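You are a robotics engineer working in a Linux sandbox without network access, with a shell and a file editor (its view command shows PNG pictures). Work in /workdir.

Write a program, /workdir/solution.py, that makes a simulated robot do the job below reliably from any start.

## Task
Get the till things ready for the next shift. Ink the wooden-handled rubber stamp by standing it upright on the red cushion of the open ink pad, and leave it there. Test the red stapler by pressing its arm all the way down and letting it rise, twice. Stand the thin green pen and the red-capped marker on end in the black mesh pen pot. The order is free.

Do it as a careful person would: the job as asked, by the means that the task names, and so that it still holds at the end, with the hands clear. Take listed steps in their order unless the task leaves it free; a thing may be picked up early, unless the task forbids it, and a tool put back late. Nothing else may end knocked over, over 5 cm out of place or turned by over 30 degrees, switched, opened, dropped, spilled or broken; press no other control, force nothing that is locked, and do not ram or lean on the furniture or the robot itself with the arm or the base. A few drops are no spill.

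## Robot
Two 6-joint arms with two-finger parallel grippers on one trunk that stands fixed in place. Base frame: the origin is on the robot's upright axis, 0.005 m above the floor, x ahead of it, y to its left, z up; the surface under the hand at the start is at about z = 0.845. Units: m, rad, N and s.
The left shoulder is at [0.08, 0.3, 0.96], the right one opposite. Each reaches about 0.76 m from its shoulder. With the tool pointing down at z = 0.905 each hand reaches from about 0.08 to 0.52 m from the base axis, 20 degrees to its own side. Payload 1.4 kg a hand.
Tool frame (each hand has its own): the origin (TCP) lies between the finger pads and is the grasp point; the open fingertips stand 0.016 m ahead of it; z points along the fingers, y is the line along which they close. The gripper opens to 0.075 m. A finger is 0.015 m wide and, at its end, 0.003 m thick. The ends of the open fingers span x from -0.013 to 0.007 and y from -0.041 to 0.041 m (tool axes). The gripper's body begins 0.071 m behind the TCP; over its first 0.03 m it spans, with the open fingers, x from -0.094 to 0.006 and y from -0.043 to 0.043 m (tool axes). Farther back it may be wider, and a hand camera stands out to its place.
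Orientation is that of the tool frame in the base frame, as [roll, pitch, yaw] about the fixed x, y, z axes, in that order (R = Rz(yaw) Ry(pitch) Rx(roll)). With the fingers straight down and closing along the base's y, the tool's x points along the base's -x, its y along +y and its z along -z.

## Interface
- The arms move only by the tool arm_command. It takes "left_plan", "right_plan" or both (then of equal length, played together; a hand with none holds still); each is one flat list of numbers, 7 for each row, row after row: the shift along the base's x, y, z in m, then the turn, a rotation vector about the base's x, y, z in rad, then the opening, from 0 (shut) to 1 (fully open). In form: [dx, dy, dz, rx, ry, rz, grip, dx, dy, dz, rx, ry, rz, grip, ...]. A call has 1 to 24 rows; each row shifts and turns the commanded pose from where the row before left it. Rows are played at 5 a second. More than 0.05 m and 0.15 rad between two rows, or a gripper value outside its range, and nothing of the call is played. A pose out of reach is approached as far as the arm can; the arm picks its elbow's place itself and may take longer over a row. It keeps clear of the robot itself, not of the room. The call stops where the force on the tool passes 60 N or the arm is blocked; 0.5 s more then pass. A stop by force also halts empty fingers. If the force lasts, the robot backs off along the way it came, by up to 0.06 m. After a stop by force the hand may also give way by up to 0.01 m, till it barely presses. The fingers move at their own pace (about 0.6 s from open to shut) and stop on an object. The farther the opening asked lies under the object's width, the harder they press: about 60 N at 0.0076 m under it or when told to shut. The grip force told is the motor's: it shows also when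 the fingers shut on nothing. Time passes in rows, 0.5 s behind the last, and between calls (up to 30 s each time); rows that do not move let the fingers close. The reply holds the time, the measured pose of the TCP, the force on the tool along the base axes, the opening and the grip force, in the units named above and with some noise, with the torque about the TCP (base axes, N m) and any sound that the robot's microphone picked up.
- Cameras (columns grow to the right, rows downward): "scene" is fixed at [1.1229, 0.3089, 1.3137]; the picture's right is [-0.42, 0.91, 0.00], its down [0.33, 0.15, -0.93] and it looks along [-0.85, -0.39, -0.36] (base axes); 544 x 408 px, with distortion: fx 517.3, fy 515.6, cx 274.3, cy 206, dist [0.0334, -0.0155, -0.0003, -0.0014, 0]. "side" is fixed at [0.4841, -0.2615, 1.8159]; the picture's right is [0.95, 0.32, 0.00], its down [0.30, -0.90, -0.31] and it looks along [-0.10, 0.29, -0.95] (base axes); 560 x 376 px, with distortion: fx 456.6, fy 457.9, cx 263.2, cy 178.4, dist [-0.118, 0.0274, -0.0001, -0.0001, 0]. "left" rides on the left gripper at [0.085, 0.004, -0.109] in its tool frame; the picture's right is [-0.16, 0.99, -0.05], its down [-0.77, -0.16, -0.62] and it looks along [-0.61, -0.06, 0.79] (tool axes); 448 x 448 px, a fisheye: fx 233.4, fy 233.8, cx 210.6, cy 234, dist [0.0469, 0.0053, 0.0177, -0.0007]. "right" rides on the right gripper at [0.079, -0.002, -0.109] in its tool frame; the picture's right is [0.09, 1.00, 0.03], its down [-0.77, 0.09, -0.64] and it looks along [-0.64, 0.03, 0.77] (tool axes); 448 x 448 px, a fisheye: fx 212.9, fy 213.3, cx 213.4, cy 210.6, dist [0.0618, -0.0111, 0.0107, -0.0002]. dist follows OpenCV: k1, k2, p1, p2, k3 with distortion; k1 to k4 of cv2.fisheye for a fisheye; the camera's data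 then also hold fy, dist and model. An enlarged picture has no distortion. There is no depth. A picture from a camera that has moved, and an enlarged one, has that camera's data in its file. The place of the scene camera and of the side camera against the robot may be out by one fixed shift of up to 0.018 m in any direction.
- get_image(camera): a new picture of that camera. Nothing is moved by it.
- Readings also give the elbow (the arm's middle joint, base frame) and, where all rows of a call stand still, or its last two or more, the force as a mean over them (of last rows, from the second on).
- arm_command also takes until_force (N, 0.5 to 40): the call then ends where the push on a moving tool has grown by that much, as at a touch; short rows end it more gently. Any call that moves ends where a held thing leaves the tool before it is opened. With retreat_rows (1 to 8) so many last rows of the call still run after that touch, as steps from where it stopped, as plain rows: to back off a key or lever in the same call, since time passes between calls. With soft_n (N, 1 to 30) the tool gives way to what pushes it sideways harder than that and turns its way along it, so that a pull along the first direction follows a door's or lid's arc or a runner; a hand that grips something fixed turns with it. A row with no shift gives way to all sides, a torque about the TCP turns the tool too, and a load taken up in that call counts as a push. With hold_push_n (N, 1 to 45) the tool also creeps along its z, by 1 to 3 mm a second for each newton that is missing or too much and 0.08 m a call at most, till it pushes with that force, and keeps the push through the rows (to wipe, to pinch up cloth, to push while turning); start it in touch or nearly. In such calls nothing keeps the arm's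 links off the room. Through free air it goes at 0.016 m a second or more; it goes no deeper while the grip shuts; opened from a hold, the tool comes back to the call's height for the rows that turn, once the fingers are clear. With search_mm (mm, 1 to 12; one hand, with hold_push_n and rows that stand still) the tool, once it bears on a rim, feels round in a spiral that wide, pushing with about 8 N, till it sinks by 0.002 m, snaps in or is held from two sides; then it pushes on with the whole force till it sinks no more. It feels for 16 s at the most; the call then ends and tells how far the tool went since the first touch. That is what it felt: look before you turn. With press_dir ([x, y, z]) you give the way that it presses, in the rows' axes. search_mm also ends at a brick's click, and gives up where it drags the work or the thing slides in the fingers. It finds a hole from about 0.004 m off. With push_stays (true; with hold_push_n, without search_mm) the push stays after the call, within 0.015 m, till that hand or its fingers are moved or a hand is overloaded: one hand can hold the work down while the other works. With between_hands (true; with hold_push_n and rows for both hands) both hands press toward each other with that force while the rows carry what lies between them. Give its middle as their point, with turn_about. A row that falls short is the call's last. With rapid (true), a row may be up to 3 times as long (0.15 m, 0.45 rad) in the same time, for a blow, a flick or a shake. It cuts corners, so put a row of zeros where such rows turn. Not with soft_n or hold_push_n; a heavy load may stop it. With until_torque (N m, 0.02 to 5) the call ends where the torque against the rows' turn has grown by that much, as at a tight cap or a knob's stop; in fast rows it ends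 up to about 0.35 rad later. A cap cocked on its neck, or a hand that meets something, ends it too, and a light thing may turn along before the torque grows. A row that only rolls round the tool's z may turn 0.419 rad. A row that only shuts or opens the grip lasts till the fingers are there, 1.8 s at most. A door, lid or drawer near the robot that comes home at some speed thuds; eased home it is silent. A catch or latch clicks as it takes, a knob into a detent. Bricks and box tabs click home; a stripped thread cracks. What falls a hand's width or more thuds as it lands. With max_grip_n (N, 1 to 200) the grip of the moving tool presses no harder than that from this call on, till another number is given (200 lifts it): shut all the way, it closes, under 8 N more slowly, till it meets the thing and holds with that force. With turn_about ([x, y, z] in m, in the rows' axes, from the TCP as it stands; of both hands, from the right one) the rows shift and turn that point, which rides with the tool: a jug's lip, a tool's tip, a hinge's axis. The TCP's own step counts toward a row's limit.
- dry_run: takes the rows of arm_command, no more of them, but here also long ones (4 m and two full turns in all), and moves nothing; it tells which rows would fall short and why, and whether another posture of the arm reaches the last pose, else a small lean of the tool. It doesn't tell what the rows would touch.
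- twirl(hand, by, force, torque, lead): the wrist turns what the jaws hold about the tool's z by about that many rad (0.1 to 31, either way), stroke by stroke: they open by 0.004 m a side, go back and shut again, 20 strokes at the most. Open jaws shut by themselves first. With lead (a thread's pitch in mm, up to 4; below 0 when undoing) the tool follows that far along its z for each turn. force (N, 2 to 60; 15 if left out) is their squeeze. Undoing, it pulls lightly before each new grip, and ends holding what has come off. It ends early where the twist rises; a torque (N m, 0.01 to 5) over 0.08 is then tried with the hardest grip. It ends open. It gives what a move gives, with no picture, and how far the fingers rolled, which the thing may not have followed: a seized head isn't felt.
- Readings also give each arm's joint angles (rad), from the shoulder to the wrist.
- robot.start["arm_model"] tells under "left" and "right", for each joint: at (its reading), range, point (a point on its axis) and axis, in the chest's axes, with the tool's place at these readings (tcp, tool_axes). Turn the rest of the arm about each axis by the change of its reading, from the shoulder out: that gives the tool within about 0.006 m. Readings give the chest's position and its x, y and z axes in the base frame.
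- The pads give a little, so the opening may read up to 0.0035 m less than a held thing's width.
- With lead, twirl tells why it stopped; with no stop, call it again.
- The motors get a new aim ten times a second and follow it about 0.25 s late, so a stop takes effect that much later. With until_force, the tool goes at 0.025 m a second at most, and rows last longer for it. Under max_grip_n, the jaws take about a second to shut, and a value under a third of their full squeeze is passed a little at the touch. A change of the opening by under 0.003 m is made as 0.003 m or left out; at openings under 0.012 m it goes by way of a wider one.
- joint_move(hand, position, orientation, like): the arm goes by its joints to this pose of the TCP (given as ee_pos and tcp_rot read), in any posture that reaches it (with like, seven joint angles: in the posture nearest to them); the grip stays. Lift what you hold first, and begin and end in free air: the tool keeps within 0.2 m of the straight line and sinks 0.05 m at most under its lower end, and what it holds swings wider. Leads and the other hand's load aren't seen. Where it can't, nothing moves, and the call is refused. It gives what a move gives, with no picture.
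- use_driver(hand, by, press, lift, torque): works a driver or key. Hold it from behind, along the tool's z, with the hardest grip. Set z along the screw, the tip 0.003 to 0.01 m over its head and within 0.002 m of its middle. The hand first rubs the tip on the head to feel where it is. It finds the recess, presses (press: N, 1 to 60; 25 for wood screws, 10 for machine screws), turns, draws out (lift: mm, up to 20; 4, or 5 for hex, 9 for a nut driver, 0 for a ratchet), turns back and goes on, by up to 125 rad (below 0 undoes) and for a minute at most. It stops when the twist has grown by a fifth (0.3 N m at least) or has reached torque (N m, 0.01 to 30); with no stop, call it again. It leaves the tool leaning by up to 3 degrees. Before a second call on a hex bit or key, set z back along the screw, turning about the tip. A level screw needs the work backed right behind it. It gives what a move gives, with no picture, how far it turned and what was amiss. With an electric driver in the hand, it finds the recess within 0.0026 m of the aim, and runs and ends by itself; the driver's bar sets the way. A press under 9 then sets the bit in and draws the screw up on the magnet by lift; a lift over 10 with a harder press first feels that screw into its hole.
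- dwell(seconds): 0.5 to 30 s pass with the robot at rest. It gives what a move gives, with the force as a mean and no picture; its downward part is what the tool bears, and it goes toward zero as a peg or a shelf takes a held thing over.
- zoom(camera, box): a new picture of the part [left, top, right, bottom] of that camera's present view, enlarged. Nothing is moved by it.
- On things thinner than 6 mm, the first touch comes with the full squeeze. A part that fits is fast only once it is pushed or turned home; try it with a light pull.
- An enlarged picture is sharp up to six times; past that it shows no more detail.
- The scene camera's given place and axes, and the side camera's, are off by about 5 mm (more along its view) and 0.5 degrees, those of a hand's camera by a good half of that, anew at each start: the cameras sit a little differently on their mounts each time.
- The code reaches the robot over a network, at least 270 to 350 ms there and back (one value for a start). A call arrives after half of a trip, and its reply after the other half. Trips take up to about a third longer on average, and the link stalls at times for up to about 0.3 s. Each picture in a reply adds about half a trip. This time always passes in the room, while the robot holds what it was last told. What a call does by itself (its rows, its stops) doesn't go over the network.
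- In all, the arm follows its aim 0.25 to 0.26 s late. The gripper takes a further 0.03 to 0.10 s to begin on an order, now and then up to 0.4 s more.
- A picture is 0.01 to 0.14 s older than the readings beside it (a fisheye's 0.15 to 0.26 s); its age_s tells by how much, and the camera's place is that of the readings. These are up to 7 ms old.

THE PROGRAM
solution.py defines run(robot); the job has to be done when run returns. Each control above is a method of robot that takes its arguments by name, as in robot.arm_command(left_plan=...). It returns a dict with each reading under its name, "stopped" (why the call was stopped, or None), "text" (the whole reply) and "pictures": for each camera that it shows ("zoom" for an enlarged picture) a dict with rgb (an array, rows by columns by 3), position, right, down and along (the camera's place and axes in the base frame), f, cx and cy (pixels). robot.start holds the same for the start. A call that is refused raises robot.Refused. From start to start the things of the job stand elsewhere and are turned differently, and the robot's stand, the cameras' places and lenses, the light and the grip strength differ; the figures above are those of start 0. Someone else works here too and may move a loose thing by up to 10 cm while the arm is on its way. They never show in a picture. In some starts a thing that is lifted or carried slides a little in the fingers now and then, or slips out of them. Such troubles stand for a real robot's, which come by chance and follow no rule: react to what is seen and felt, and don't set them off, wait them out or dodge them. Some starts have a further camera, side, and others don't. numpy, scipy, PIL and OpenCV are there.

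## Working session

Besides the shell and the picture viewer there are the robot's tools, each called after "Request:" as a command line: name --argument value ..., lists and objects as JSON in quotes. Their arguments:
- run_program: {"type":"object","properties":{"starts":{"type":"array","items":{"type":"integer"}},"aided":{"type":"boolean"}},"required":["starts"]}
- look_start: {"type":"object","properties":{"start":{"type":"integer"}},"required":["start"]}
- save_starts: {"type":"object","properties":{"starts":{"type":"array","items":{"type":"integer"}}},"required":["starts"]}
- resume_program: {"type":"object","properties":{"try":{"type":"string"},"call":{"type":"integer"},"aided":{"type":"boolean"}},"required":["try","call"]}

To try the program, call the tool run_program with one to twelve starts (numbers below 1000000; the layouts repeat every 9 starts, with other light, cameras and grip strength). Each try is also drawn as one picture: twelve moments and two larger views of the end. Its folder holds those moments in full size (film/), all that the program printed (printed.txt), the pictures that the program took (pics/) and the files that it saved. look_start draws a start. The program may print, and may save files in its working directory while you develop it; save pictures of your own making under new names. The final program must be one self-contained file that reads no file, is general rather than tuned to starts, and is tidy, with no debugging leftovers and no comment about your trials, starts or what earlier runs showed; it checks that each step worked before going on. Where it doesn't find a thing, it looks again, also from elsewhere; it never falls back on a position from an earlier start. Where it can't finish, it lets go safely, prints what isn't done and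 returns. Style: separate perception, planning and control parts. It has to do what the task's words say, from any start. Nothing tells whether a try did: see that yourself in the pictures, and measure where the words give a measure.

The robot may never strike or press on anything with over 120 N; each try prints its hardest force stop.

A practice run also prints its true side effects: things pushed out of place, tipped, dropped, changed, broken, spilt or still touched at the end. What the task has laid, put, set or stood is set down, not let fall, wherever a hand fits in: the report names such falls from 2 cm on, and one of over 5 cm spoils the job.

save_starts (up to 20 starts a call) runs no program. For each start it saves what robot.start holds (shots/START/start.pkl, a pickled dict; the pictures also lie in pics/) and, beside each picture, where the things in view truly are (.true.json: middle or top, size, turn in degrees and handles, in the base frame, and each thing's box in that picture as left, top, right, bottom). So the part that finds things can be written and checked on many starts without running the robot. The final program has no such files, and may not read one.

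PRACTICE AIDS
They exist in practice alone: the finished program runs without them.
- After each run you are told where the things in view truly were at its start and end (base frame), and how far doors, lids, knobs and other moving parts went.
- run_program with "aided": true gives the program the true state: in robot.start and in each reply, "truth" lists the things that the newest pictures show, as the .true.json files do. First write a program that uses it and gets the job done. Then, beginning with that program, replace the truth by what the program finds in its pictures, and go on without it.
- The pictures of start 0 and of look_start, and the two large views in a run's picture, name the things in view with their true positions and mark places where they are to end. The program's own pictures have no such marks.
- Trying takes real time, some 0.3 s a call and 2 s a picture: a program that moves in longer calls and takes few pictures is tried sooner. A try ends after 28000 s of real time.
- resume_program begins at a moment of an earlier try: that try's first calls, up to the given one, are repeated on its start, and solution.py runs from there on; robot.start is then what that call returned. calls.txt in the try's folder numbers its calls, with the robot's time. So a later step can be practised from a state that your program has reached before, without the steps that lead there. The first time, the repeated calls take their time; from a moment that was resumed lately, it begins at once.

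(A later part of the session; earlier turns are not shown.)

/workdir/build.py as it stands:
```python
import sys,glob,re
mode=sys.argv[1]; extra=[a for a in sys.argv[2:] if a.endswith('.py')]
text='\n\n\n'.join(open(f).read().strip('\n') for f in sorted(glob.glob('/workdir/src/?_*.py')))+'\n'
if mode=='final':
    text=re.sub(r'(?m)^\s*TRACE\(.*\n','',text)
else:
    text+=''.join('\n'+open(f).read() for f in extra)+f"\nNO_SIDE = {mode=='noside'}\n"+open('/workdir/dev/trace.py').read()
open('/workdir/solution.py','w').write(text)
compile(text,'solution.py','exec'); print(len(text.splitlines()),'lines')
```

```bash
cd /workdir && (PAT="pad|stapler" python dev/first.py --v - runs/018_start36 runs/025_start105 runs/026_start6014 | grep "pad\|stapl" | cut -c1-130)
```

```text
    fit #5 sc pad s0.97 v1.00 z1.3 vote 0.47 size 1.014 err [-8.6 -0.6  8.3] yaw 0.4
    fit #6 le pad s0.97 v1.00 z1.5 vote 0.47 size 1.009 err [-6.6  0.8  3. ] yaw 0.8
    fit #7 ri pad s0.50 v1.00 z2.8 vote -0.00 size 1.009 err [-9.1  2.3  1.9] yaw 0.7
   guess pad [0.504 0.212 0.847] 79 vote 0.94
    fit #5 sc pad s0.97 v1.00 z0.3 vote 0.47 size 1.011 err [-6.   0.8  3.2] yaw 0.7
   guess closepad [0.523 0.217 0.848] 76 vote 1.41
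    fit #5 sc stapler s0.93 v1.00 z0.6 vote 0.43 size 1.032 err [-23.6  -6.1   4. ] yaw 0.2
    fit #6 le stapler s0.38 v1.00 z2.8 vote -0.12 size 1.031 err [-19.7   4.3   2.3] yaw 0.1
    fit #7 ri stapler s0.93 v1.00 z1.2 vote 0.43 size 1.029 err [-20.5  -5.9   5.5] yaw 0.2
   guess stapler [0.393 0.115 0.848] -23 vote 0.74
    fit #5 sc stapler s0.78 v1.00 z2.3 vote 0.28 size 1.051 err [-47.4   0.5   4. ] yaw -166.5
    fit #6 le stapler s0.20 v0.80 z2.1 vote -0.24 size 1.049 err [-47.1   8.7   2.6] yaw -167.1
    fit #7 ri stapler s0.17 v1.00 z2.2 vote -0.33 size 1.057 err [-43.   -3.8   3. ] yaw -166.6
   guess stapler [0.39  0.117 0.848] 157 vote -0.21
    fit #5 sc stapler s0.78 v1.00 z0.9 vote 0.28 size 1.047 err [-50.9   0.6   3.8] yaw -166.1
    fit #6 le stapler s0.20 v0.78 z2.2 vote -0.23 size 1.044 err [-50.8   9.    2.3] yaw -166.7
    fit #7 ri stapler s0.17 v1.00 z1.5 vote -0.33 size 1.050 err [-47.6  -2.1   3. ] yaw -166.2
   guess stapler [0.357 0.124 0.848] 173 vote -0.22
    fit #5 sc stapler s0.94 v1.00 z2.2 vote 0.44 size 1.033 err [-26.1  -5.7   3.9] yaw 0.5
    fit #6 le stapler s0.38 v1.00 z2.8 vote -0.12 size 1.031 err [-22.4   5.2   2.2] yaw 0.3
    fit #7 ri stapler s0.93 v1.00 z1.3 vote 0.43 size 1.029 err [-22.7  -5.7   5.3] yaw 0.5
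   guess stapler [0.36  0.123 0.848] -7 vote 0.75
    fit #5 sc stapler s0.94 v1.00 z0.2 vote 0.44 size 1.031 err [-22.6  -5.4   5.5] yaw 0.5
   guess closestapler [0.396 0.119 0.85 ] -21 vote 1.19
    fit #5 sc stapler s0.93 v1.00 z0.2 vote 0.43 size 1.030 err [-20.4  -5.7   5.7] yaw 0.3
   guess closestapler [0.399 0.119 0.85 ] -21 vote 1.17
018_start36      pad 1.41  1 | stapl 1.19 10 | stamp 0.92  1 | pot 1.56  1 | marke 1.47  3 | pen 0.63  2 | rel 8.6 st 1.023 L0 cpu
    fit #6 sc pad s0.96 v1.00 z0.6 vote 0.46 size 1.002 err [-0.6  9.3  6.6] yaw -0.0
    fit #7 le pad s0.97 v1.00 z1.4 vote 0.47 size 1.005 err [-6.4  8.5 -0.9] yaw -0.1
    fit #8 ri pad s0.39 v1.00 z1.2 vote -0.11 size 1.007 err [-5.7  6.8 -0.4] yaw -0.2
   guess pad [0.573 0.207 0.848] 79 vote 0.84
    fit #9 sc pad s0.98 v1.00 z1.2 vote 0.48 size 1.002 err [-7.4  7.7 -0.5] yaw -0.3
   guess closepad [0.571 0.207 0.842] 75 vote 1.32
    fit #6 sc stapler s0.91 v1.00 z0.3 vote 0.41 size 1.010 err [-23.5  -3.6  -0.2] yaw -0.6
    fit #7 le stapler s0.50 v1.00 z2.1 vote 0.00 size 1.011 err [-21.    2.5  -3.3] yaw -0.6
    fit #8 ri stapler s0.79 v1.00 z2.5 vote 0.29 size 1.002 err [-17.9   7.3   2.9] yaw -0.6
   guess stapler [0.483 0.086 0.842] 0 vote 0.71
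    fit #6 sc stapler s0.75 v0.93 z2.1 vote 0.23 size 1.034 err [-50.1  -5.1  -0.1] yaw -166.4
    fit #7 le stapler s0.32 v1.00 z1.6 vote -0.18 size 1.036 err [-48.9   0.4  -2.4] yaw -167.0
    fit #8 ri stapler s0.22 v1.00 z2.1 vote -0.28 size 1.034 err [-51.2  -0.6   4.3] yaw -166.6
   guess stapler [0.48  0.086 0.842] 180 vote -0.20
    fit #11 sc stapler s0.88 v1.00 z1.7 vote 0.38 size 0.989 err [-19.5   6.8   3.1] yaw -0.9
   guess closestapler [0.484 0.097 0.846] -2 vote 1.08
025_start105     pad 1.32  3 | stapl 1.08 12 | stamp 1.09  5 | pot 1.65 10 | marke 0.88  7 | pen 0.51  6 | rel 11.7 st 0.982 L6 cp
    fit #6 sc pad s0.93 v1.00 z0.8 vote 0.43 size 1.009 err [-8.4 -0.1 10.2] yaw 0.2
    fit #7 le pad s0.95 v1.00 z0.9 vote 0.45 size 1.005 err [-6.2 -4.   8.7] yaw 0.7
    fit #8 ri pad s0.50 v1.00 z1.2 vote 0.00 size 1.004 err [-6.3 -3.7 11.6] yaw 1.2
   guess pad [0.539 0.194 0.847] 98 vote 0.88
    fit #9 sc pad s0.97 v1.00 z1.0 vote 0.47 size 1.001 err [-7.  -3.5 11.5] yaw 0.8
   guess closepad [0.55  0.184 0.852] 102 vote 1.36
    fit #6 sc stapler s0.95 v1.00 z0.5 vote 0.45 size 0.991 err [-22.    3.8  12. ] yaw 0.3
    fit #7 le stapler s0.44 v1.00 z2.5 vote -0.06 size 0.998 err [-21.   -0.2  17.5] yaw -0.4
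    fit #8 ri stapler s0.07 v1.00 z3.1 vote -0.43 size 0.997 err [-21.7   4.4  20.9] yaw -0.1
   guess stapler [0.437 0.095 0.851] -7 vote 0.14
    fit #6 sc stapler s0.76 v0.84 z1.6 vote 0.22 size 1.041 err [-41.4   6.7  12.2] yaw 172.6
    fit #7 le stapler s0.14 v1.00 z1.2 vote -0.36 size 1.035 err [-42.3   2.8  15.1] yaw 172.9
    fit #8 ri stapler s0.22 v1.00 z2.9 vote -0.28 size 1.053 err [-41.9   7.6  20.3] yaw 172.3
   guess stapler [0.434 0.095 0.851] 173 vote -0.31
    fit #7 le stapler s0.99 v1.00 z0.3 vote 0.49 size 1.011 err [ 4.2 -5.9 11.9] yaw -0.2
    fit #6 sc stapler s0.62 v1.00 z1.3 vote 0.12 size 1.010 err [ 3.2 -5.7 14.6] yaw -1.4
    fit #8 ri stapler s0.19 v1.00 z3.3 vote -0.31 size 1.013 err [ 3.5 -5.4 23.8] yaw -1.7
   guess stapler [0.462 0.086 0.851] -7 vote 0.40
    fit #7 le stapler s0.74 v1.00 z1.0 vote 0.24 size 1.009 err [10.6 -6.  13.2] yaw -172.3
    fit #6 sc stapler s0.11 v1.00 z0.5 vote -0.39 size 1.004 err [10.2 -5.9 12.9] yaw -172.4
    fit #8 ri stapler s0.18 v1.00 z2.7 vote -0.32 size 0.997 err [ 6.7 -2.2 21.5] yaw -173.5
   guess stapler [0.458 0.086 0.851] 173 vote -0.35
    fit #8 ri stapler s0.90 v1.00 z1.4 vote 0.40 size 1.074 err [29.5 42.9 13.5] yaw -11.3
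    fit #6 sc stapler s0.00 v1.00 z0.0 vote -0.50 size 1.074 err [29.4 42.9 13.5] yaw -11.3
    fit #7 le stapler s0.15 v1.00 z3.7 vote -0.35 size 1.076 err [26.4 29.2 22.3] yaw -1.6
   guess stapler [0.489 0.142 0.851] -23 vote -0.30
    fit #8 ri stapler s0.64 v1.00 z2.0 vote 0.14 size 1.003 err [23.  55.6 12.3] yaw 152.7
    fit #6 sc stapler s0.00 v0.73 z0.0 vote -0.36 size 1.003 err [23.  55.5 12.3] yaw 152.7
    fit #7 le stapler s0.00 v1.00 z0.0 vote -0.50 size 1.003 err [23.  55.6 12.3] yaw 152.7
   guess stapler [0.485 0.144 0.851] 157 vote -0.59
    fit #8 ri stapler s0.73 v1.00 z0.8 vote 0.23 size 1.006 err [19.2 60.2 11.8] yaw 147.2
    fit #6 sc stapler s0.00 v0.77 z0.0 vote -0.39 size 1.006 err [19.2 60.2 11.8] yaw 147.2
    fit #7 le stapler s0.00 v1.00 z0.0 vote -0.50 size 1.006 err [19.2 60.2 11.8] yaw 147.2
   guess stapler [0.465 0.163 0.851] 141 vote -0.52
    fit #8 ri stapler s0.85 v1.00 z2.7 vote 0.35 size 1.073 err [29.4 46.1 12.6] yaw -14.7
    fit #6 sc stapler s0.00 v1.00 z0.0 vote -0.50 size 1.073 err [29.4 46.1 12.7] yaw -14.7
    fit #7 le stapler s0.00 v1.00 z0.0 vote -0.50 size 1.073 err [29.4 46.1 12.6] yaw -14.7
   guess stapler [0.467 0.161 0.851] -39 vote -0.41
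    fit #11 sc stapler s0.61 v1.00 z1.1 vote 0.11 size 1.014 err [ 3.7 -5.5 14.2] yaw -1.1
   guess closestapler [0.458 0.086 0.854] -9 vote 0.51
    fit #11 sc stapler s0.88 v1.00 z1.4 vote 0.38 size 0.978 err [-22.7   4.3  12.3] yaw 0.5
   guess closestapler [0.433 0.096 0.852] -8 vote 0.52
026_start6014    pad 1.36  8 | stapl 0.52 19 | stamp 1.06  6 | pot 0.74  4 | marke 0.51  3 | pen 0.81  4 | rel 13.5 st 0.971 L2 cp
```

View /workdir/dev/v/r.png

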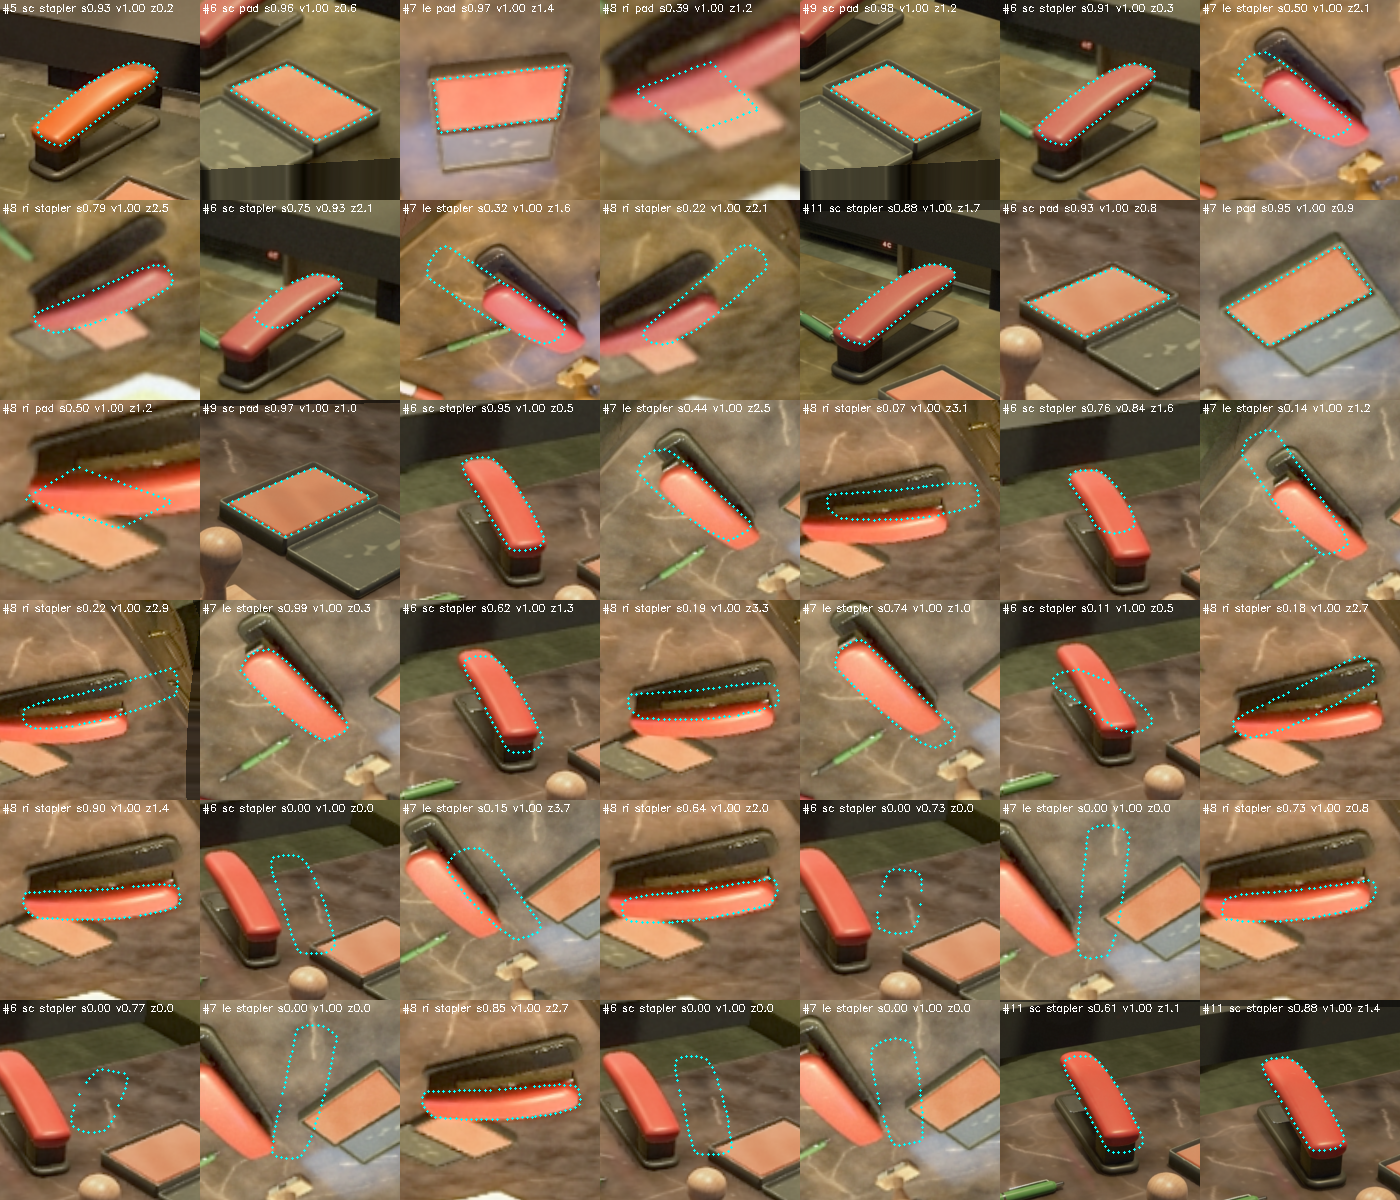

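```bash
cd /workdir && for r in 019_start47 019_start42 019_start45 014_start15; do echo == $r; grep "fit .* stapler\|fit .* pad" runs/$r/trace.txt | awk 'NR<=14 || NR%60==0' | cut -c1-110; done
```

```text
== 019_start47
    fit #5 sc pad s0.95 v1.00 z1.1 vote 0.45 size 1.013 err [-5.2 -5.9 10.5] yaw 0.1
    fit #6 le pad s0.95 v1.00 z1.0 vote 0.45 size 1.014 err [-8.2 -8.   7.5] yaw 0.8
    fit #7 ri pad s0.46 v1.00 z1.0 vote -0.04 size 1.013 err [-8.6 -7.2 10. ] yaw 1.3
    fit #5 sc stapler s0.94 v1.00 z0.2 vote 0.44 size 0.997 err [-25.6 -20.4   7.1] yaw 0.8
    fit #6 le stapler s0.41 v1.00 z2.5 vote -0.09 size 1.005 err [-21.3  -6.9   3. ] yaw 0.7
    fit #7 ri stapler s0.73 v1.00 z3.0 vote 0.23 size 0.980 err [-18.7  -9.1  12.3] yaw 0.4
    fit #5 sc stapler s0.80 v0.93 z2.3 vote 0.28 size 1.022 err [-50.8 -19.2   6.9] yaw -163.6
    fit #6 le stapler s0.24 v1.00 z1.9 vote -0.26 size 1.020 err [-50.1 -10.1   2.9] yaw -164.4
    fit #7 ri stapler s0.22 v1.00 z3.3 vote -0.28 size 1.043 err [-46.6 -17.1  15.1] yaw -162.8
    fit #6 le stapler s0.97 v1.00 z0.7 vote 0.47 size 1.013 err [ 5.9 -9.3  9.8] yaw -0.5
    fit #5 sc stapler s0.64 v1.00 z1.9 vote 0.14 size 1.018 err [ 9.7 -7.5  5. ] yaw 2.1
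    fit #7 ri stapler s0.77 v1.00 z2.5 vote 0.27 size 1.011 err [ 9.4 -1.5 10.3] yaw 1.9
    fit #6 le stapler s0.68 v1.00 z1.2 vote 0.18 size 1.019 err [-15.8  -8.6   8.9] yaw -172.3
    fit #5 sc stapler s0.27 v1.00 z1.8 vote -0.23 size 1.044 err [-16.   -7.8   4.3] yaw -170.2
    fit #80 le pad s0.95 v0.74 z0.2 vote 0.33 size 1.009 err [0.6 0.8 6. ] yaw -0.7
    fit #191 sc stapler s0.89 v1.00 z1.2 vote 0.39 size 1.007 err [ 5.1 -2.6  8.8] yaw -0.9
== 019_start42
    fit #5 sc pad s0.88 v1.00 z1.2 vote 0.38 size 1.014 err [  9.8 -17.8   8.9] yaw 0.4
    fit #6 le pad s0.97 v1.00 z2.0 vote 0.47 size 1.020 err [ 0.8 -2.4 -4.5] yaw -0.0
    fit #7 ri pad s0.49 v1.00 z1.4 vote -0.01 size 1.022 err [ 0.6 -3.7 -2.5] yaw 0.0
    fit #5 sc stapler s0.78 v1.00 z0.4 vote 0.28 size 1.004 err [-5.6  8.8 -4.3] yaw 2.4
    fit #6 le stapler s0.85 v1.00 z5.2 vote 0.28 size 1.025 err [1.8 5.3 5.6] yaw -0.4
    fit #7 ri stapler s0.69 v1.00 z1.7 vote 0.19 size 1.025 err [1.5 6.3 9.3] yaw -0.5
    fit #5 sc stapler s0.82 v1.00 z2.5 vote 0.32 size 0.961 err [-33.2  17.4  -5.9] yaw 164.4
    fit #6 le stapler s0.04 v1.00 z0.6 vote -0.46 size 0.955 err [-32.9  19.1  -7. ] yaw 164.5
    fit #7 ri stapler s0.81 v1.00 z3.0 vote 0.31 size 0.944 err [-27.5  21.4  -0.9] yaw 164.4
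    fit #11 le pad s0.96 v0.88 z1.1 vote 0.41 size 1.001 err [-0.6 -1.4  5.7] yaw -0.1
    fit #11 le stapler s0.97 v1.00 z1.7 vote 0.47 size 1.039 err [8.  0.  7.7] yaw -0.5
    fit #12 sc stapler s0.88 v1.00 z2.8 vote 0.38 size 1.040 err [ 6.9 -1.8  8.3] yaw -0.0
    fit #11 le stapler s0.97 v1.00 z0.3 vote 0.47 size 1.039 err [8.8 0.1 7.7] yaw -0.7
    fit #12 sc stapler s0.87 v1.00 z2.8 vote 0.37 size 1.041 err [ 7.4 -2.   8.3] yaw -0.1
    fit #95 le stapler s0.92 v0.74 z0.4 vote 0.31 size 1.037 err [ 6.8 -2.3  8.5] yaw -0.4
    fit #233 ri pad s0.93 v0.31 z0.4 vote 0.13 size 1.011 err [ 1.8 -2.2  4.4] yaw -0.3
== 019_start45
    fit #5 sc pad s0.95 v1.00 z1.2 vote 0.45 size 1.015 err [ 6.3 -4.3  5.8] yaw 1.1
    fit #6 le pad s0.98 v1.00 z1.3 vote 0.48 size 1.015 err [ 0.8 -2.1 -0.7] yaw 1.4
    fit #7 ri pad s0.56 v1.00 z0.7 vote 0.06 size 1.018 err [-0.6 -4.6 -1.6] yaw 1.3
    fit #5 sc pad s0.49 v1.00 z1.2 vote -0.01 size 0.992 err [-154.5 -160.1   -0.8] yaw -74.1
    fit #5 sc stapler s0.94 v1.00 z0.5 vote 0.44 size 1.018 err [-17.4 -14.4  -1.5] yaw 0.8
    fit #6 le stapler s0.37 v1.00 z2.7 vote -0.13 size 1.027 err [-11.6  -1.7  -2. ] yaw 0.6
    fit #7 ri stapler s0.79 v1.00 z4.3 vote 0.29 size 1.026 err [-2.1 -3.   9.5] yaw 1.9
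    fit #5 sc stapler s0.84 v1.00 z2.9 vote 0.34 size 1.035 err [-40.8  -9.2  -1.9] yaw -161.0
    fit #6 le stapler s0.08 v0.96 z0.2 vote -0.40 size 1.038 err [-40.6  -8.6  -1.4] yaw -161.0
    fit #7 ri stapler s0.14 v0.88 z1.6 vote -0.32 size 1.046 err [-39.8  -5.3   2.7] yaw -160.6
    fit #5 sc stapler s0.82 v1.00 z1.0 vote 0.32 size 1.041 err [-44.8  -9.2  -1.5] yaw -159.7
    fit #6 le stapler s0.09 v0.95 z0.2 vote -0.38 size 1.041 err [-45.3  -9.   -1.1] yaw -159.8
    fit #7 ri stapler s0.10 v0.87 z1.7 vote -0.35 size 1.049 err [-44.5  -5.    3.3] yaw -159.4
    fit #5 sc stapler s0.94 v1.00 z3.0 vote 0.44 size 1.021 err [-21.  -14.3  -1.2] yaw 1.7
    fit #79 sc pad s0.97 v0.76 z1.5 vote 0.36 size 0.998 err [ 5.6 -1.8  3. ] yaw 0.1
    fit #227 ri stapler s0.90 v1.00 z0.3 vote 0.40 size 1.040 err [10.4 -4.   6.7] yaw 0.3
== 014_start15grep: runs/014_start15/trace.txt: No such file or directory
```

```bash
cd /workdir && python build.py final && wc -l solution.py && awk 'length>120' solution.py | wc -l && grep -n "TRACE" solution.py | head; cat src/a_*.py src/d_*.py
```

```text
1885 lines
1885 solution.py
0
"""Gets the till things ready: inks the stamp, tests the stapler, stands pen and marker in the pot.

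Perception fits outline models of the things to the pictures and keeps one joint estimate of the
things, the counter and the errors of the cameras and arms.  Planning searches grasps, placements and
paths against an arm model.  Control plays them and feels for contact.  The job ties these together
and checks each step.
"""
import itertools
from dataclasses import dataclass, replace
from functools import cached_property

import cv2
import numpy as np
from scipy.spatial.transform import Rotation as Rot

UP = np.array([0.0, 0.0, 1.0])
FLAT = np.array([1.0, 1.0, 0.0])
DEG = np.pi / 180
SIDES = ("left", "right")


def unit(v):
    v = np.asarray(v, float)
    return v / np.maximum(np.linalg.norm(v, axis=-1, keepdims=True), 1e-12)


def turn(vector):
    return Rot.from_rotvec(vector).as_matrix()


def turn_between(first, second):
    """Rotation vector, in base axes, that takes orientation `first` to `second`."""
    return Rot.from_matrix(second @ first.T).as_rotvec()


def frame_along(axis):
    """An orientation whose x is `axis` and whose y is level."""
    side = unit(np.cross(UP, axis) + [0, 1e-9, 0])
    return np.stack([axis, side, np.cross(axis, side)], -1)


def ramp(x, zero, one):
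    return np.clip((np.asarray(x) - zero) / (one - zero), 0.0, 1.0)


# ======================================================================================================
# Perception: searching the counter
# ======================================================================================================

WORK_AREA = np.array([(x, y) for x in np.arange(0.25, 0.86, 0.05) for y in np.arange(-0.6, 0.51, 0.05)])


def resting_poses(name):
    """For each way that a thing may rest, the usual one first: its orientations, each with its origin's height."""
    shape = SHAPES[name]

    def turned(height, *tilts):
        period = shape.period if not np.any(tilts) else 2 * np.pi
        yaws = np.arange(0, period + 1e-9, 0.01 / shape.radius)
        return [(turn(yaw * UP) @ turn(np.multiply(tilt, DEG)), height) for tilt in tilts for yaw in yaws]

    yield turned(shape.rest, (0, 0, 0))
    if name == "stamp":
        yield turned(0.012, (0, 0, 0))
        yield turned(0.016, (90, 0, 0))
        yield turned(0.034, (0, 108, 0))
    elif name in PENS:
        for tilt in (12, 30, 50):
            yield turned(shape.rest + shape.radius * np.sin(tilt * DEG), (0, tilt, 0), (0, -tilt, 0))
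        yield turned(shape.rest + POT_RIM, (0, 0, 0))


def standing_poses(name, size, pot):
    """Poses of a pen with either end on the pot's floor: upright, or with its side on the rim."""
    shape = SHAPES[name]
    half, room = shape.points[:, 0].max() * size, POT_BORE * pot.size - shape.rest * size
    steps = np.linspace(-room, room, 7)
    feet = [np.array([x, y, POT_FLOOR]) for x in steps for y in steps if np.hypot(x, y) < 1.06 * room]
    rim = [turn(angle * DEG * UP) @ [room, 0, POT_RIM * pot.size] for angle in range(0, 360, 15)]
    return [Thing(name, pot.pos + foot + half * axis, frame_along(sign * axis), size)
            for foot in feet for axis in (UP, *unit(rim - foot)) for sign in (1, -1)]


def look_alikes(thing):
    """The thing, and the same turned end for end about its largest coloured piece if that differs."""
    if thing.shape.period <= np.pi:
        return [thing]
    pivot = thing.middle if thing.name == "stapler" else thing.place([-0.02, 0, 0])
    return [thing, thing.turned(turn(np.pi * UP), pivot)]


def worth_a_look(patch, name):
    """Whether the thing's colours show near the middle of the patch."""
    n = int((0.03 + 0.5 * SHAPES[name].radius) / patch.grain)
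    middle = (slice(max(patch.half - n, 0), patch.half + n + 1),) * 2
    return all(((patch.likeness[colour] * patch.clear)[middle] > 0.8).sum() * patch.grain ** 2 > 0.012 ** 2
               for colour, _ in SHAPES[name].parts)


def search(view, name, counter, solids, size, poses):
    """The likeliest poses of a thing on the counter in one view, best first."""
    shape, found = SHAPES[name], []
    for x, y in WORK_AREA:
        tries = [Thing(name, np.array([x, y, counter + height * size]), rot, size) for rot, height in poses]
        aim = np.mean([thing.middle for thing in tries], 0)
        if not view.shows(aim) or view.grain(aim) > 0.0035:
            continue
        patch = Patch(view, aim, shape.radius * size + 0.035, max(view.grain(aim), 0.0018))
        if not worth_a_look(patch, name):
            continue
        patch.hide(solids)
        score, shift, thing = max(((*patch.slide(thing, 0.03), thing) for thing in tries), key=lambda m: m[0])
        ray = view.rot @ patch.rays(patch.half + shift)
        moved = view.pos + ray * (aim[2] - view.pos[2]) / min(ray[2], -1e-3) - aim
        if np.linalg.norm(moved) < 0.06:
            found.append((score, replace(thing, pos=thing.pos + moved * FLAT)))
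    best = []
    for score, thing in sorted(found, key=lambda m: -m[0]):
        if all(np.linalg.norm(thing.pos - other.pos) > 0.03 for _, other in best):
            best.append((score, thing))
    return [thing for score, thing in best[:3] if score > max(0.45, best[0][0] - 0.2)]
```

```bash
cd /workdir && cat src/e_*.py src/f_*.py
```

```text
# ======================================================================================================
# Perception: one joint estimate of the counter, the things and the errors of cameras and arms
# ======================================================================================================

def spread(shift, height, tilt, yaw):
    """Standard deviations of a pose, from mm and degrees."""
    return np.array([shift / 1000, shift / 1000, height / 1000, tilt * DEG, tilt * DEG, yaw * DEG])


FIXED_CAMERA_ERROR = spread(9, 9, 0.5, 0.5)
HAND_CAMERA_ERROR = spread(2.5, 2.5, 0.3, 0.3)
ARM_ERROR = spread(6, 6, 2.5, 2.5)      # lasting: a shift, and turns about the three axes of the wrist
ARM_SAG = spread(3, 3, 0.9, 0.9)        # changes with posture and load


class Belief:
    """A Kalman filter over poses.  A thing rests on the counter or rides in a hand."""

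    def __init__(self, cameras, counter, wrist_axes):
        self.wrist_axes = wrist_axes
        self.blocks, self.anchors, self.readings = {}, {}, {}
        errors = {"counter": [0.012]}
        errors.update({name: [*spread(1, 1, 1, 1), shape.size_spread] for name, shape in SHAPES.items()})
        errors.update({side + " arm": ARM_ERROR for side in SIDES})
        errors.update({side + " sag": ARM_SAG for side in SIDES})
        errors.update({camera: HAND_CAMERA_ERROR if camera in SIDES else FIXED_CAMERA_ERROR for camera in cameras})
        for name, error in errors.items():
            self.blocks[name] = np.arange(len(error)) + sum(map(len, self.blocks.values()))
        self.cov = np.diag(np.concatenate(list(errors.values())) ** 2)
        self.mean = np.zeros(len(self.cov))
        self.mean[0] = counter

    def copy(self):
        twin = object.__new__(Belief)
        twin.adopt(self)
        return twin

    def adopt(self, other):
        vars(self).update({name: value.copy() for name, value in vars(other).items()})

    @property
    def counter(self):
        return self.mean[0]

    def corrected(self, block, pos, rot):
        error = self.mean[self.blocks[block]]
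        return pos + error[:3], turn(error[3:6]) @ rot

    def arm_error(self, side, pos, rot):
        lasting, sag = self.mean[self.blocks[side + " arm"]], self.mean[self.blocks[side + " sag"]]
        return lasting[:3] + sag[:3], turn(self.wrist_axes[side](pos, rot) @ lasting[3:] + sag[3:])

    def hand(self, side):
        """Where a tool truly is."""
        return self.as_true(side, *self.readings[side])

    def as_true(self, side, pos, rot):
        shift, twist = self.arm_error(side, pos, rot)
        return pos + shift, twist @ rot

    def as_read(self, side, pos, rot):
        """What an arm reads when its tool is truly at these poses."""
        shift, twist = self.arm_error(side, pos, rot)
        return pos - shift, np.swapaxes(twist, -1, -2) @ rot

    def camera(self, view):
        if view.camera not in SIDES:
            return self.corrected(view.camera, *view.told)
        read_pos, read_rot = self.readings[view.camera]
        pos, rot = self.corrected(view.camera, (view.told[0] - read_pos) @ read_rot, read_rot.T @ view.told[1])
        hand_pos, hand_rot = self.hand(view.camera)
        return hand_pos + hand_rot @ pos, hand_rot @ rot

    def thing(self, name):
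        pos, rot, holder = self.anchors[name]
        size = self.size(name)
        if holder is None:
            return Thing(name, *self.corrected(name, pos * [1, 1, size] + self.counter * UP, rot), size)
        pos, rot = self.corrected(name, turn(self.mean[self.blocks[name][3:6]]) @ pos, rot)
        hand_pos, hand_rot = self.hand(holder)
        return Thing(name, hand_pos + hand_rot @ pos, hand_rot @ rot, size)

    def holder(self, name):
        return self.anchors[name][2]

    def load(self, side):
        return next((thing.name for thing in self.things() if self.holder(thing.name) == side), None)

    def knows(self, *names):
        return all(name in self.anchors for name in names)

    def forget(self, name):
        self.anchors.pop(name, None)

    def things(self, *but):
        return [self.thing(name) for name in self.anchors if name not in (*but, "fingers")]

    def size(self, name):
        return np.exp(self.mean[self.blocks[name][6]])

    def put(self, thing, error, holder=None):
        """Starts a thing's pose afresh; what is known of its size stays."""
        if holder is None:
            pos, rot = (thing.pos - self.counter * UP) / [1, 1, self.size(thing.name)], thing.rot
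        else:
            hand_pos, hand_rot = self.hand(holder)
            pos, rot = (thing.pos - hand_pos) @ hand_rot, hand_rot.T @ thing.rot
        self.anchors[thing.name] = (pos, rot, holder)
        block = self.blocks[thing.name][:6]
        self.mean[block], self.cov[block], self.cov[:, block] = 0, 0, 0
        self.loosen(thing.name, error)

    def loosen(self, block, error):
        index = self.blocks[block][:6]
        self.cov[index, index] += np.square(error) + 1e-12

    def fade(self, block, share, error):
        """Keeps only a share of an error that is known to wander within the given spread."""
        index = self.blocks[block]
        self.mean[index] *= share
        self.cov[index] *= share
        self.cov[:, index] *= share
        self.loosen(block, error * np.sqrt(1 - share ** 2))

    def in_camera(self, view, name, points):
        pos, rot = self.camera(view)
        return (self.thing(name).place(points) - pos) @ rot

    def slopes(self, view, name, points):
        """Points of a thing in the camera's axes, and how they move with each unknown."""
        base = self.in_camera(view, name, points)
        arms = [side + kind for side in SIDES for kind in (" arm", " sag") if side in (view.camera, self.holder(name))]
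        slopes = np.zeros((*base.shape, len(self.mean)))
        for k in np.concatenate([self.blocks[block] for block in ["counter", name, view.camera, *arms]]):
            self.mean[k] += 1e-5
            slopes[..., k] = (self.in_camera(view, name, points) - base) / 1e-5
            self.mean[k] -= 1e-5
        return base, slopes

    def doubt(self, view, name):
        """Standard deviation, in m, of where the thing will show across the line of sight."""
        base, slopes = self.slopes(view, name, SHAPES[name].middle)
        across = (np.eye(3) - np.outer(unit(base), unit(base))) @ slopes
        return np.sqrt(np.linalg.eigvalsh(across @ self.cov @ across.T)[-1])

    def absorb(self, prior, view, name, edges, noise):
        """One step of an iterated, outlier-proof update of `prior` by edges good to `noise` metres."""
        base, slopes = self.slopes(view, name, edges.points)
        miss, slope = (base * edges.planes).sum(1), np.einsum("nk,nks->ns", edges.planes, slopes)
        # Neighbouring samples err alike, so the whole outline counts as about twelve.
        weights = edges.weights * 12 / max(len(miss), 12) / noise ** 2 / (1 + (miss / (1.5 * noise)) ** 2)
        information = slope.T @ (slope * weights[:, None])
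        cov = np.linalg.solve(np.eye(len(self.mean)) + prior.cov @ information, prior.cov)
        self.mean = prior.mean + cov @ slope.T @ (weights * (slope @ (self.mean - prior.mean) - miss))
        self.cov = (cov + cov.T) / 2
        view.pos, view.rot = self.camera(view)

    def surprise(self, prior):
        """How many standard deviations this estimate lies from an earlier one."""
        step = self.mean - prior.mean
        return np.sqrt(max(step @ np.linalg.solve(prior.cov, step), 0))


def variants(belief, name):
    """The thing in the turns that it may well have: about its middle, or about the fingers that hold it."""
    thing, block, holder = belief.thing(name), belief.blocks[name][3:6], belief.holder(name)
    pivot, axes = belief.hand(holder) if holder else (thing.middle, np.eye(3))
    telling = (np.eye(3) - (name in PENS) * np.outer(thing.rot[:, 0], thing.rot[:, 0])) @ axes
    variances, ways = np.linalg.eigh(telling @ belief.cov[np.ix_(block, block)] @ telling.T)
    step = 0.005 / thing.shape.radius
    counts = np.rint(2 * np.sqrt(np.abs(variances)) / step)
    grid = np.array(list(itertools.product(*(np.arange(-n, n + 1) for n in counts))))
    turns = turn(step * grid[np.linalg.norm(grid / (counts + 0.5), axis=1) < 1] @ ways.T)
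    return [thing.turned(twist, pivot) for twist in turns]


def fit(prior, view, name, solids):
    """Fits a thing to a view near where it is expected.  Gives the new belief and the edges, or None."""
    belief = prior.copy()
    view.pos, view.rot = belief.camera(view)
    thing = belief.thing(name)
    if view.shows(thing.place(thing.shape.points)).mean() < 0.25:
        return None
    radius, reach = thing.shape.radius * thing.size, np.clip(3 * belief.doubt(view, name), 0.006, 0.06)
    grain = max(view.grain(thing.middle), 0.0013)
    coarse = Patch(view, thing.middle, 1.25 * radius + reach, grain)
    coarse.hide(solids)
    _, shift, match = max(((*coarse.slide(t, reach), t) for t in variants(belief, name)), key=lambda m: m[0])
    points, pixels, normals, _ = coarse.outline(match, 0.004)
    matched = Edges(points, coarse.planes(pixels + shift, normals), np.ones(len(points)))
    for noise in (8 * grain, 3 * grain, 1.5 * grain):
        belief.absorb(prior, view, name, replace(matched, weights=matched.weights * (noise / grain) ** 2), noise)
    for window in (4, 3, 3):
        belief.absorb(prior, view, name, coarse.edges(belief.thing(name), window), grain)
    thing = belief.thing(name)
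    fine = Patch(view, thing.middle, 1.25 * radius + 0.008, max(view.grain(thing.middle), 0.0006))
    fine.hide(solids)
    for window in (4, 3, 2):
        belief.absorb(prior, view, name, fine.edges(belief.thing(name), window), 0.0003 + 0.5 * fine.grain)
    edges = fine.edges(belief.thing(name), max(1.0, 0.0015 / fine.grain))
    view.pos, view.rot = prior.camera(view)
    return belief, edges


# ======================================================================================================
# Perception: taking pictures and keeping the estimate up to date
# ======================================================================================================

JOB_THINGS = ("pad", "stapler", "stamp", "pot", "marker", "pen")
GAINSAID, LIKELY, SURE = -0.1, 0.25, 0.6    # votes of the views on a pose

# How far a thing may move between two looks, from usually to at worst: at rest, and in the fingers (tool axes).
NUDGES = [spread(1.5, 0.1, 0.1, 1), spread(18, 0.1, 0.1, 6), spread(12, 5, 7, 7)]
SLIDES = [np.array([shift, 0.0003, shift, 0.5 * DEG, swing * DEG, 0.5 * DEG])
          for shift, swing in ((0.002, 2), (0.008, 12), (0.012, 40))]


def is_tipped(thing):
    return thing.name == "stamp" and thing.rot[2, 2] < 0.6


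def stands_on_end(thing):
    return thing.name in PENS and abs(thing.rot[2, 0]) > 0.6


def in_pot(pen, pot):
    off = pen.pos - pot.pos
    return stands_on_end(pen) and np.linalg.norm(off * FLAT) < POT_BORE * pot.size and off[2] < 0.092


def settled(thing, counter):
    """The thing as it comes to rest when it is let go."""
    if thing.name in PENS and not stands_on_end(thing):
        height = counter + thing.shape.rest * thing.size
        return replace(thing, pos=thing.pos * FLAT + height * UP, rot=turn(thing.yaw * UP))
    return thing if thing.name in PENS or is_tipped(thing) else replace(thing, rot=turn(thing.yaw * UP))


def on_cushion(stamp, pad):
    """Whether the stamp stands upright with its whole face inside the cushion's edge."""
    corners = stamp.place([(x, y, 0) for x in (-0.029, 0.029) for y in (-0.014, 0.014)])
    inside = np.abs((corners - pad.pos) @ pad.rot)[:, :2] < np.array([0.05, 0.031]) * pad.size
    return stamp.rot[2, 2] > np.cos(8 * DEG) and inside.all()


class Eyes:
    def __init__(self, robot, belief, arms):
        self.robot, self.belief, self.arms = robot, belief, arms
        self.fixed = {camera: View(camera, picture) for camera, picture in robot.start["pictures"].items()
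                      if camera not in SIDES}
        self.disturbed = set()      # things that may rest otherwise than usual

    def picture(self, camera):
        view = View(camera, self.robot.get_image(camera=camera)["pictures"][camera])
        view.pos, view.rot = self.belief.camera(view)
        return view

    def close_ups(self, thing):
        """An enlarged picture of a thing from each fixed camera that has it in view."""
        points, views = thing.place(thing.shape.points), []
        for camera, whole in self.fixed.items():
            whole.pos, whole.rot = self.belief.camera(whole)
            if whole.shows(points).mean() < 0.25:
                continue
            pixels, full = whole.project(points), np.array([whole.width, whole.height])
            span = np.ptp(pixels, axis=0) + 0.1 / whole.grain(points.mean(0))
            half = full * np.clip((span / full).max(), 1 / 5, 1) / 2
            middle = np.clip((pixels.min(0) + pixels.max(0)) / 2, half, full - half)
            box = [int(v) for v in (*(middle - half), *(middle + half))]
            views.append(View(camera, self.robot.zoom(camera=camera, box=box)["pictures"]["zoom"]))
            views[-1].pos, views[-1].rot = whole.pos, whole.rot
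        return views

    def solids(self, belief, view, name):
        """Convex pieces of the robot and of other things that may hide a thing."""
        if name == "fingers":
            return []
        pieces = [thing.place(points) for thing in belief.things(name, "pad", "pot") for _, points in thing.shape.parts]
        for side, arm in self.arms.items():
            hand = belief.hand(side)
            balls = [carried(piece, *hand) for piece in arm.body.pieces(arm.gap)]
            balls = balls[:3] if view.camera == side else balls + arm.body.links(arm.joints)
            pieces += [(b[:, None, :3] + b[:, None, 3:] * np.vstack([np.eye(3), -np.eye(3)])).reshape(-1, 3)
                       for b in balls]
        return pieces

    def weigh(self, belief, view, name):
        """Takes a view into `belief` if it bears the thing out.  Gives a vote: above 0 for, below 0 against."""
        thing = belief.thing(name)
        view.pos, view.rot = belief.camera(view)
        grazing = name == "pad" and unit(view.pos - thing.middle)[2] < 0.2
        result = None
        if view.grain(thing.middle) < 0.003 and not grazing:
            result = fit(belief, view, name, self.solids(belief, view, name))
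        if result is None or result[1].seen < 0.3:
            return 0.0
        fitted, edges = result
        # The pot's mesh blurs a pen's outline, and the rubber and label that of a tipped stamp.
        faint = is_tipped(thing) or (belief.knows("pot") and in_pot(thing, belief.thing("pot")))
        vote = edges.seen * (edges.support - 0.5 + 0.1 * faint - 0.1 * max(fitted.surprise(belief) - 4.5, 0))
        TRACE("fit", view, name, belief, fitted, edges, vote)
        if vote > 0:
            belief.adopt(fitted)
        return vote if vote > 0 else max(vote, -0.4) * edges.lit

    def confirm(self, name, views):
        """Brings a thing's pose up to date if the views show it where it was or close by.

        Gives a vote: above 0 if they do, else the strongest vote against its old pose.
        """
        best, best_score, objection = None, 0.05, 0.0
        for rank, doubt in enumerate(SLIDES if self.belief.holder(name) else NUDGES):
            if rank == 2 and best_score > 0.3:
                break
            belief = self.belief.copy()
            belief.loosen(name, doubt)
            votes = [self.weigh(belief, view, name) for view in views]
            score = sum(votes) + max(votes) - 0.05 * np.sqrt(rank) * (2 + np.count_nonzero(votes))
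            TRACE("confirm", name, rank, float(score))
            if rank == 0:
                objection = min(objection, *votes)
            if score > best_score:
                best, best_score = belief, score
        if best is None:
            return objection
        self.belief.adopt(best)
        return best_score

    def track(self, name, view):
        """Confirms a thing by a hand's view and by enlarged pictures."""
        return self.confirm(name, [view, *self.close_ups(self.belief.thing(name))])

    def glance(self, side, *but):
        """A picture from a hand, which tells where that hand truly is, and the things that it fails to show."""
        view = self.picture(side)
        if self.arms[side].gap > 0.074:
            self.belief.put(Thing("fingers", *self.belief.hand(side)), spread(0.3, 0.3, 0.1, 0.1), side)
            self.weigh(self.belief, view, "fingers")
        resting = [thing for thing in self.belief.things(*but)
                   if not self.belief.holder(thing.name) and not stands_on_end(thing)]
        resting.sort(key=lambda thing: np.linalg.norm(thing.middle - view.pos))
        return view, [thing.name for thing in resting if self.weigh(self.belief, view, thing.name) < -0.15]

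    def overview(self, *but):
        """Whole pictures from all cameras, the steepest first."""
        fixed = sorted(self.fixed, key=lambda camera: self.fixed[camera].rot[2, 2])
        return [self.picture(camera) for camera in fixed] + [self.glance(side, *but)[0] for side in SIDES]

    def trial(self, thing, doubt, views):
        """The belief that results if a thing is taken to be about there, and how the views vote on that."""
        belief, votes = self.belief.copy(), []
        belief.put(thing, doubt)
        for view in views:
            votes.append(self.weigh(belief, view, thing.name))
            if min(votes) < 0 and max(votes) <= 0:      # The first view that can tell is against it.
                break
        TRACE("guess", thing.name, thing, sum(votes))
        return belief, sum(votes)

    def candidates(self, name, views, poses, unusual):
        """Searches view after view for a thing in certain poses.  Gives the trials of the best finds."""
        doubt, trials = spread(25, 8, 7, 8) if unusual else spread(25, 0.3, 0.3, 8), []
        for view in views:
            view.pos, view.rot = self.belief.camera(view)
            solids, in_turn = self.solids(self.belief, view, name), sorted(views, key=lambda other: other is not view)
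            for guess in search(view, name, self.belief.counter, solids, self.belief.size(name), poses):
                trials += [self.trial(thing, doubt, in_turn) for thing in ([guess] if unusual else look_alikes(guess))]
            if any(vote > SURE for _, vote in trials):
                break
        return sorted((trial for trial in trials if trial[1] > 0), key=lambda trial: -trial[1])[:4]

    def find(self, name, views):
        """Searches the counter for a thing, and checks the best finds in enlarged pictures."""
        best, best_vote, close_ups = None, LIKELY, {}
        for unusual, poses in enumerate(resting_poses(name)):
            for belief, vote in self.candidates(name, views, poses, unusual):
                thing = belief.thing(name)
                spot = next((other for other in close_ups if np.linalg.norm(other.middle - thing.middle) < 0.05), thing)
                if spot is thing:
                    close_ups[spot] = self.close_ups(thing)
                vote += sum(self.weigh(belief, view, name) for view in close_ups[spot]) - 0.15 * bool(unusual)
                TRACE("guess", "close" + name, thing, vote)
                if vote > best_vote:
                    best, best_vote = belief, vote
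            if best_vote > SURE or name not in self.disturbed:
                break
        if best:
            self.belief.adopt(best)
        return bool(best)

    def find_in_pot(self, name, views):
        """Looks for a pen that stands in the pot, leaning on its rim."""
        pot = self.belief.thing("pot")
        expected = [thing for thing in self.belief.things() if thing.name == name and in_pot(thing, pot)]
        tries, aim = expected + standing_poses(name, self.belief.size(name), pot), pot.place(0.065 * UP)
        scores = np.zeros((len(views), len(tries)))
        for row, view in zip(scores, views):
            view.pos, view.rot = self.belief.camera(view)
            if view.shows(aim):
                patch = Patch(view, aim, 0.1, max(view.grain(aim), 0.0018))
                patch.hide(self.solids(self.belief, view, name))
                broadside = [np.linalg.norm(np.cross(thing.rot[:, 0], unit(aim - view.pos))) for thing in tries]
                row[:] = (np.array([patch.slide(thing, 0.003)[0] for thing in tries]) - 0.2) * ramp(broadside, 0, 0.5)
        trials = [self.trial(tries[k], spread(4, 2, 4, 4), [views[n] for n in np.argsort(-scores[:, k])])
                  for k in {scores.sum(0).argmax(), *scores.argmax(1)}]
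        belief, vote = max(trials, key=lambda trial: trial[1])
        TRACE("in pot", name, belief.thing(name), vote, views)
        found = vote > (0.05 if expected else 0.2) and in_pot(belief.thing(name), pot)
        if found:
            self.belief.adopt(belief)
        return found

    def locate(self, name, views):
        """Finds a thing by whatever means, beginning with where it was last."""
        known = self.belief.knows(name)
        if known and not stands_on_end(self.belief.thing(name)) and self.confirm(name, views) > 0:
            return True
        if name in self.disturbed and name in PENS and self.belief.knows("pot"):
            if self.find_in_pot(name, views[-2:] + self.close_ups(self.belief.thing("pot"))):
                return True
        return self.find(name, views)

    def note_grasp(self, side, thing, pinch):
        """The thing now rides in a hand, whose fingers have drawn its point `pinch` to their middle."""
        pos, rot = self.belief.hand(side)
        closing, axis = rot[:, 1], thing.rot[:, 0]
        off = closing * ((pinch - pos) @ closing)
        TRACE("grasp", off * 1000, axis @ closing / DEG, (pinch - pos) @ rot * 1000)
        if thing.name in PENS:
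            thing = thing.turned(turn(unit(np.cross(closing, axis)) * np.arcsin(axis @ closing)), pinch)
        self.belief.put(replace(thing, pos=thing.pos - off), spread(1, 1, 2, 2), side)

    def note_release(self, thing):
        """The thing now rests where the hand had it."""
        self.belief.put(settled(thing, self.belief.counter), spread(4, 2, 1.5, 3))
```

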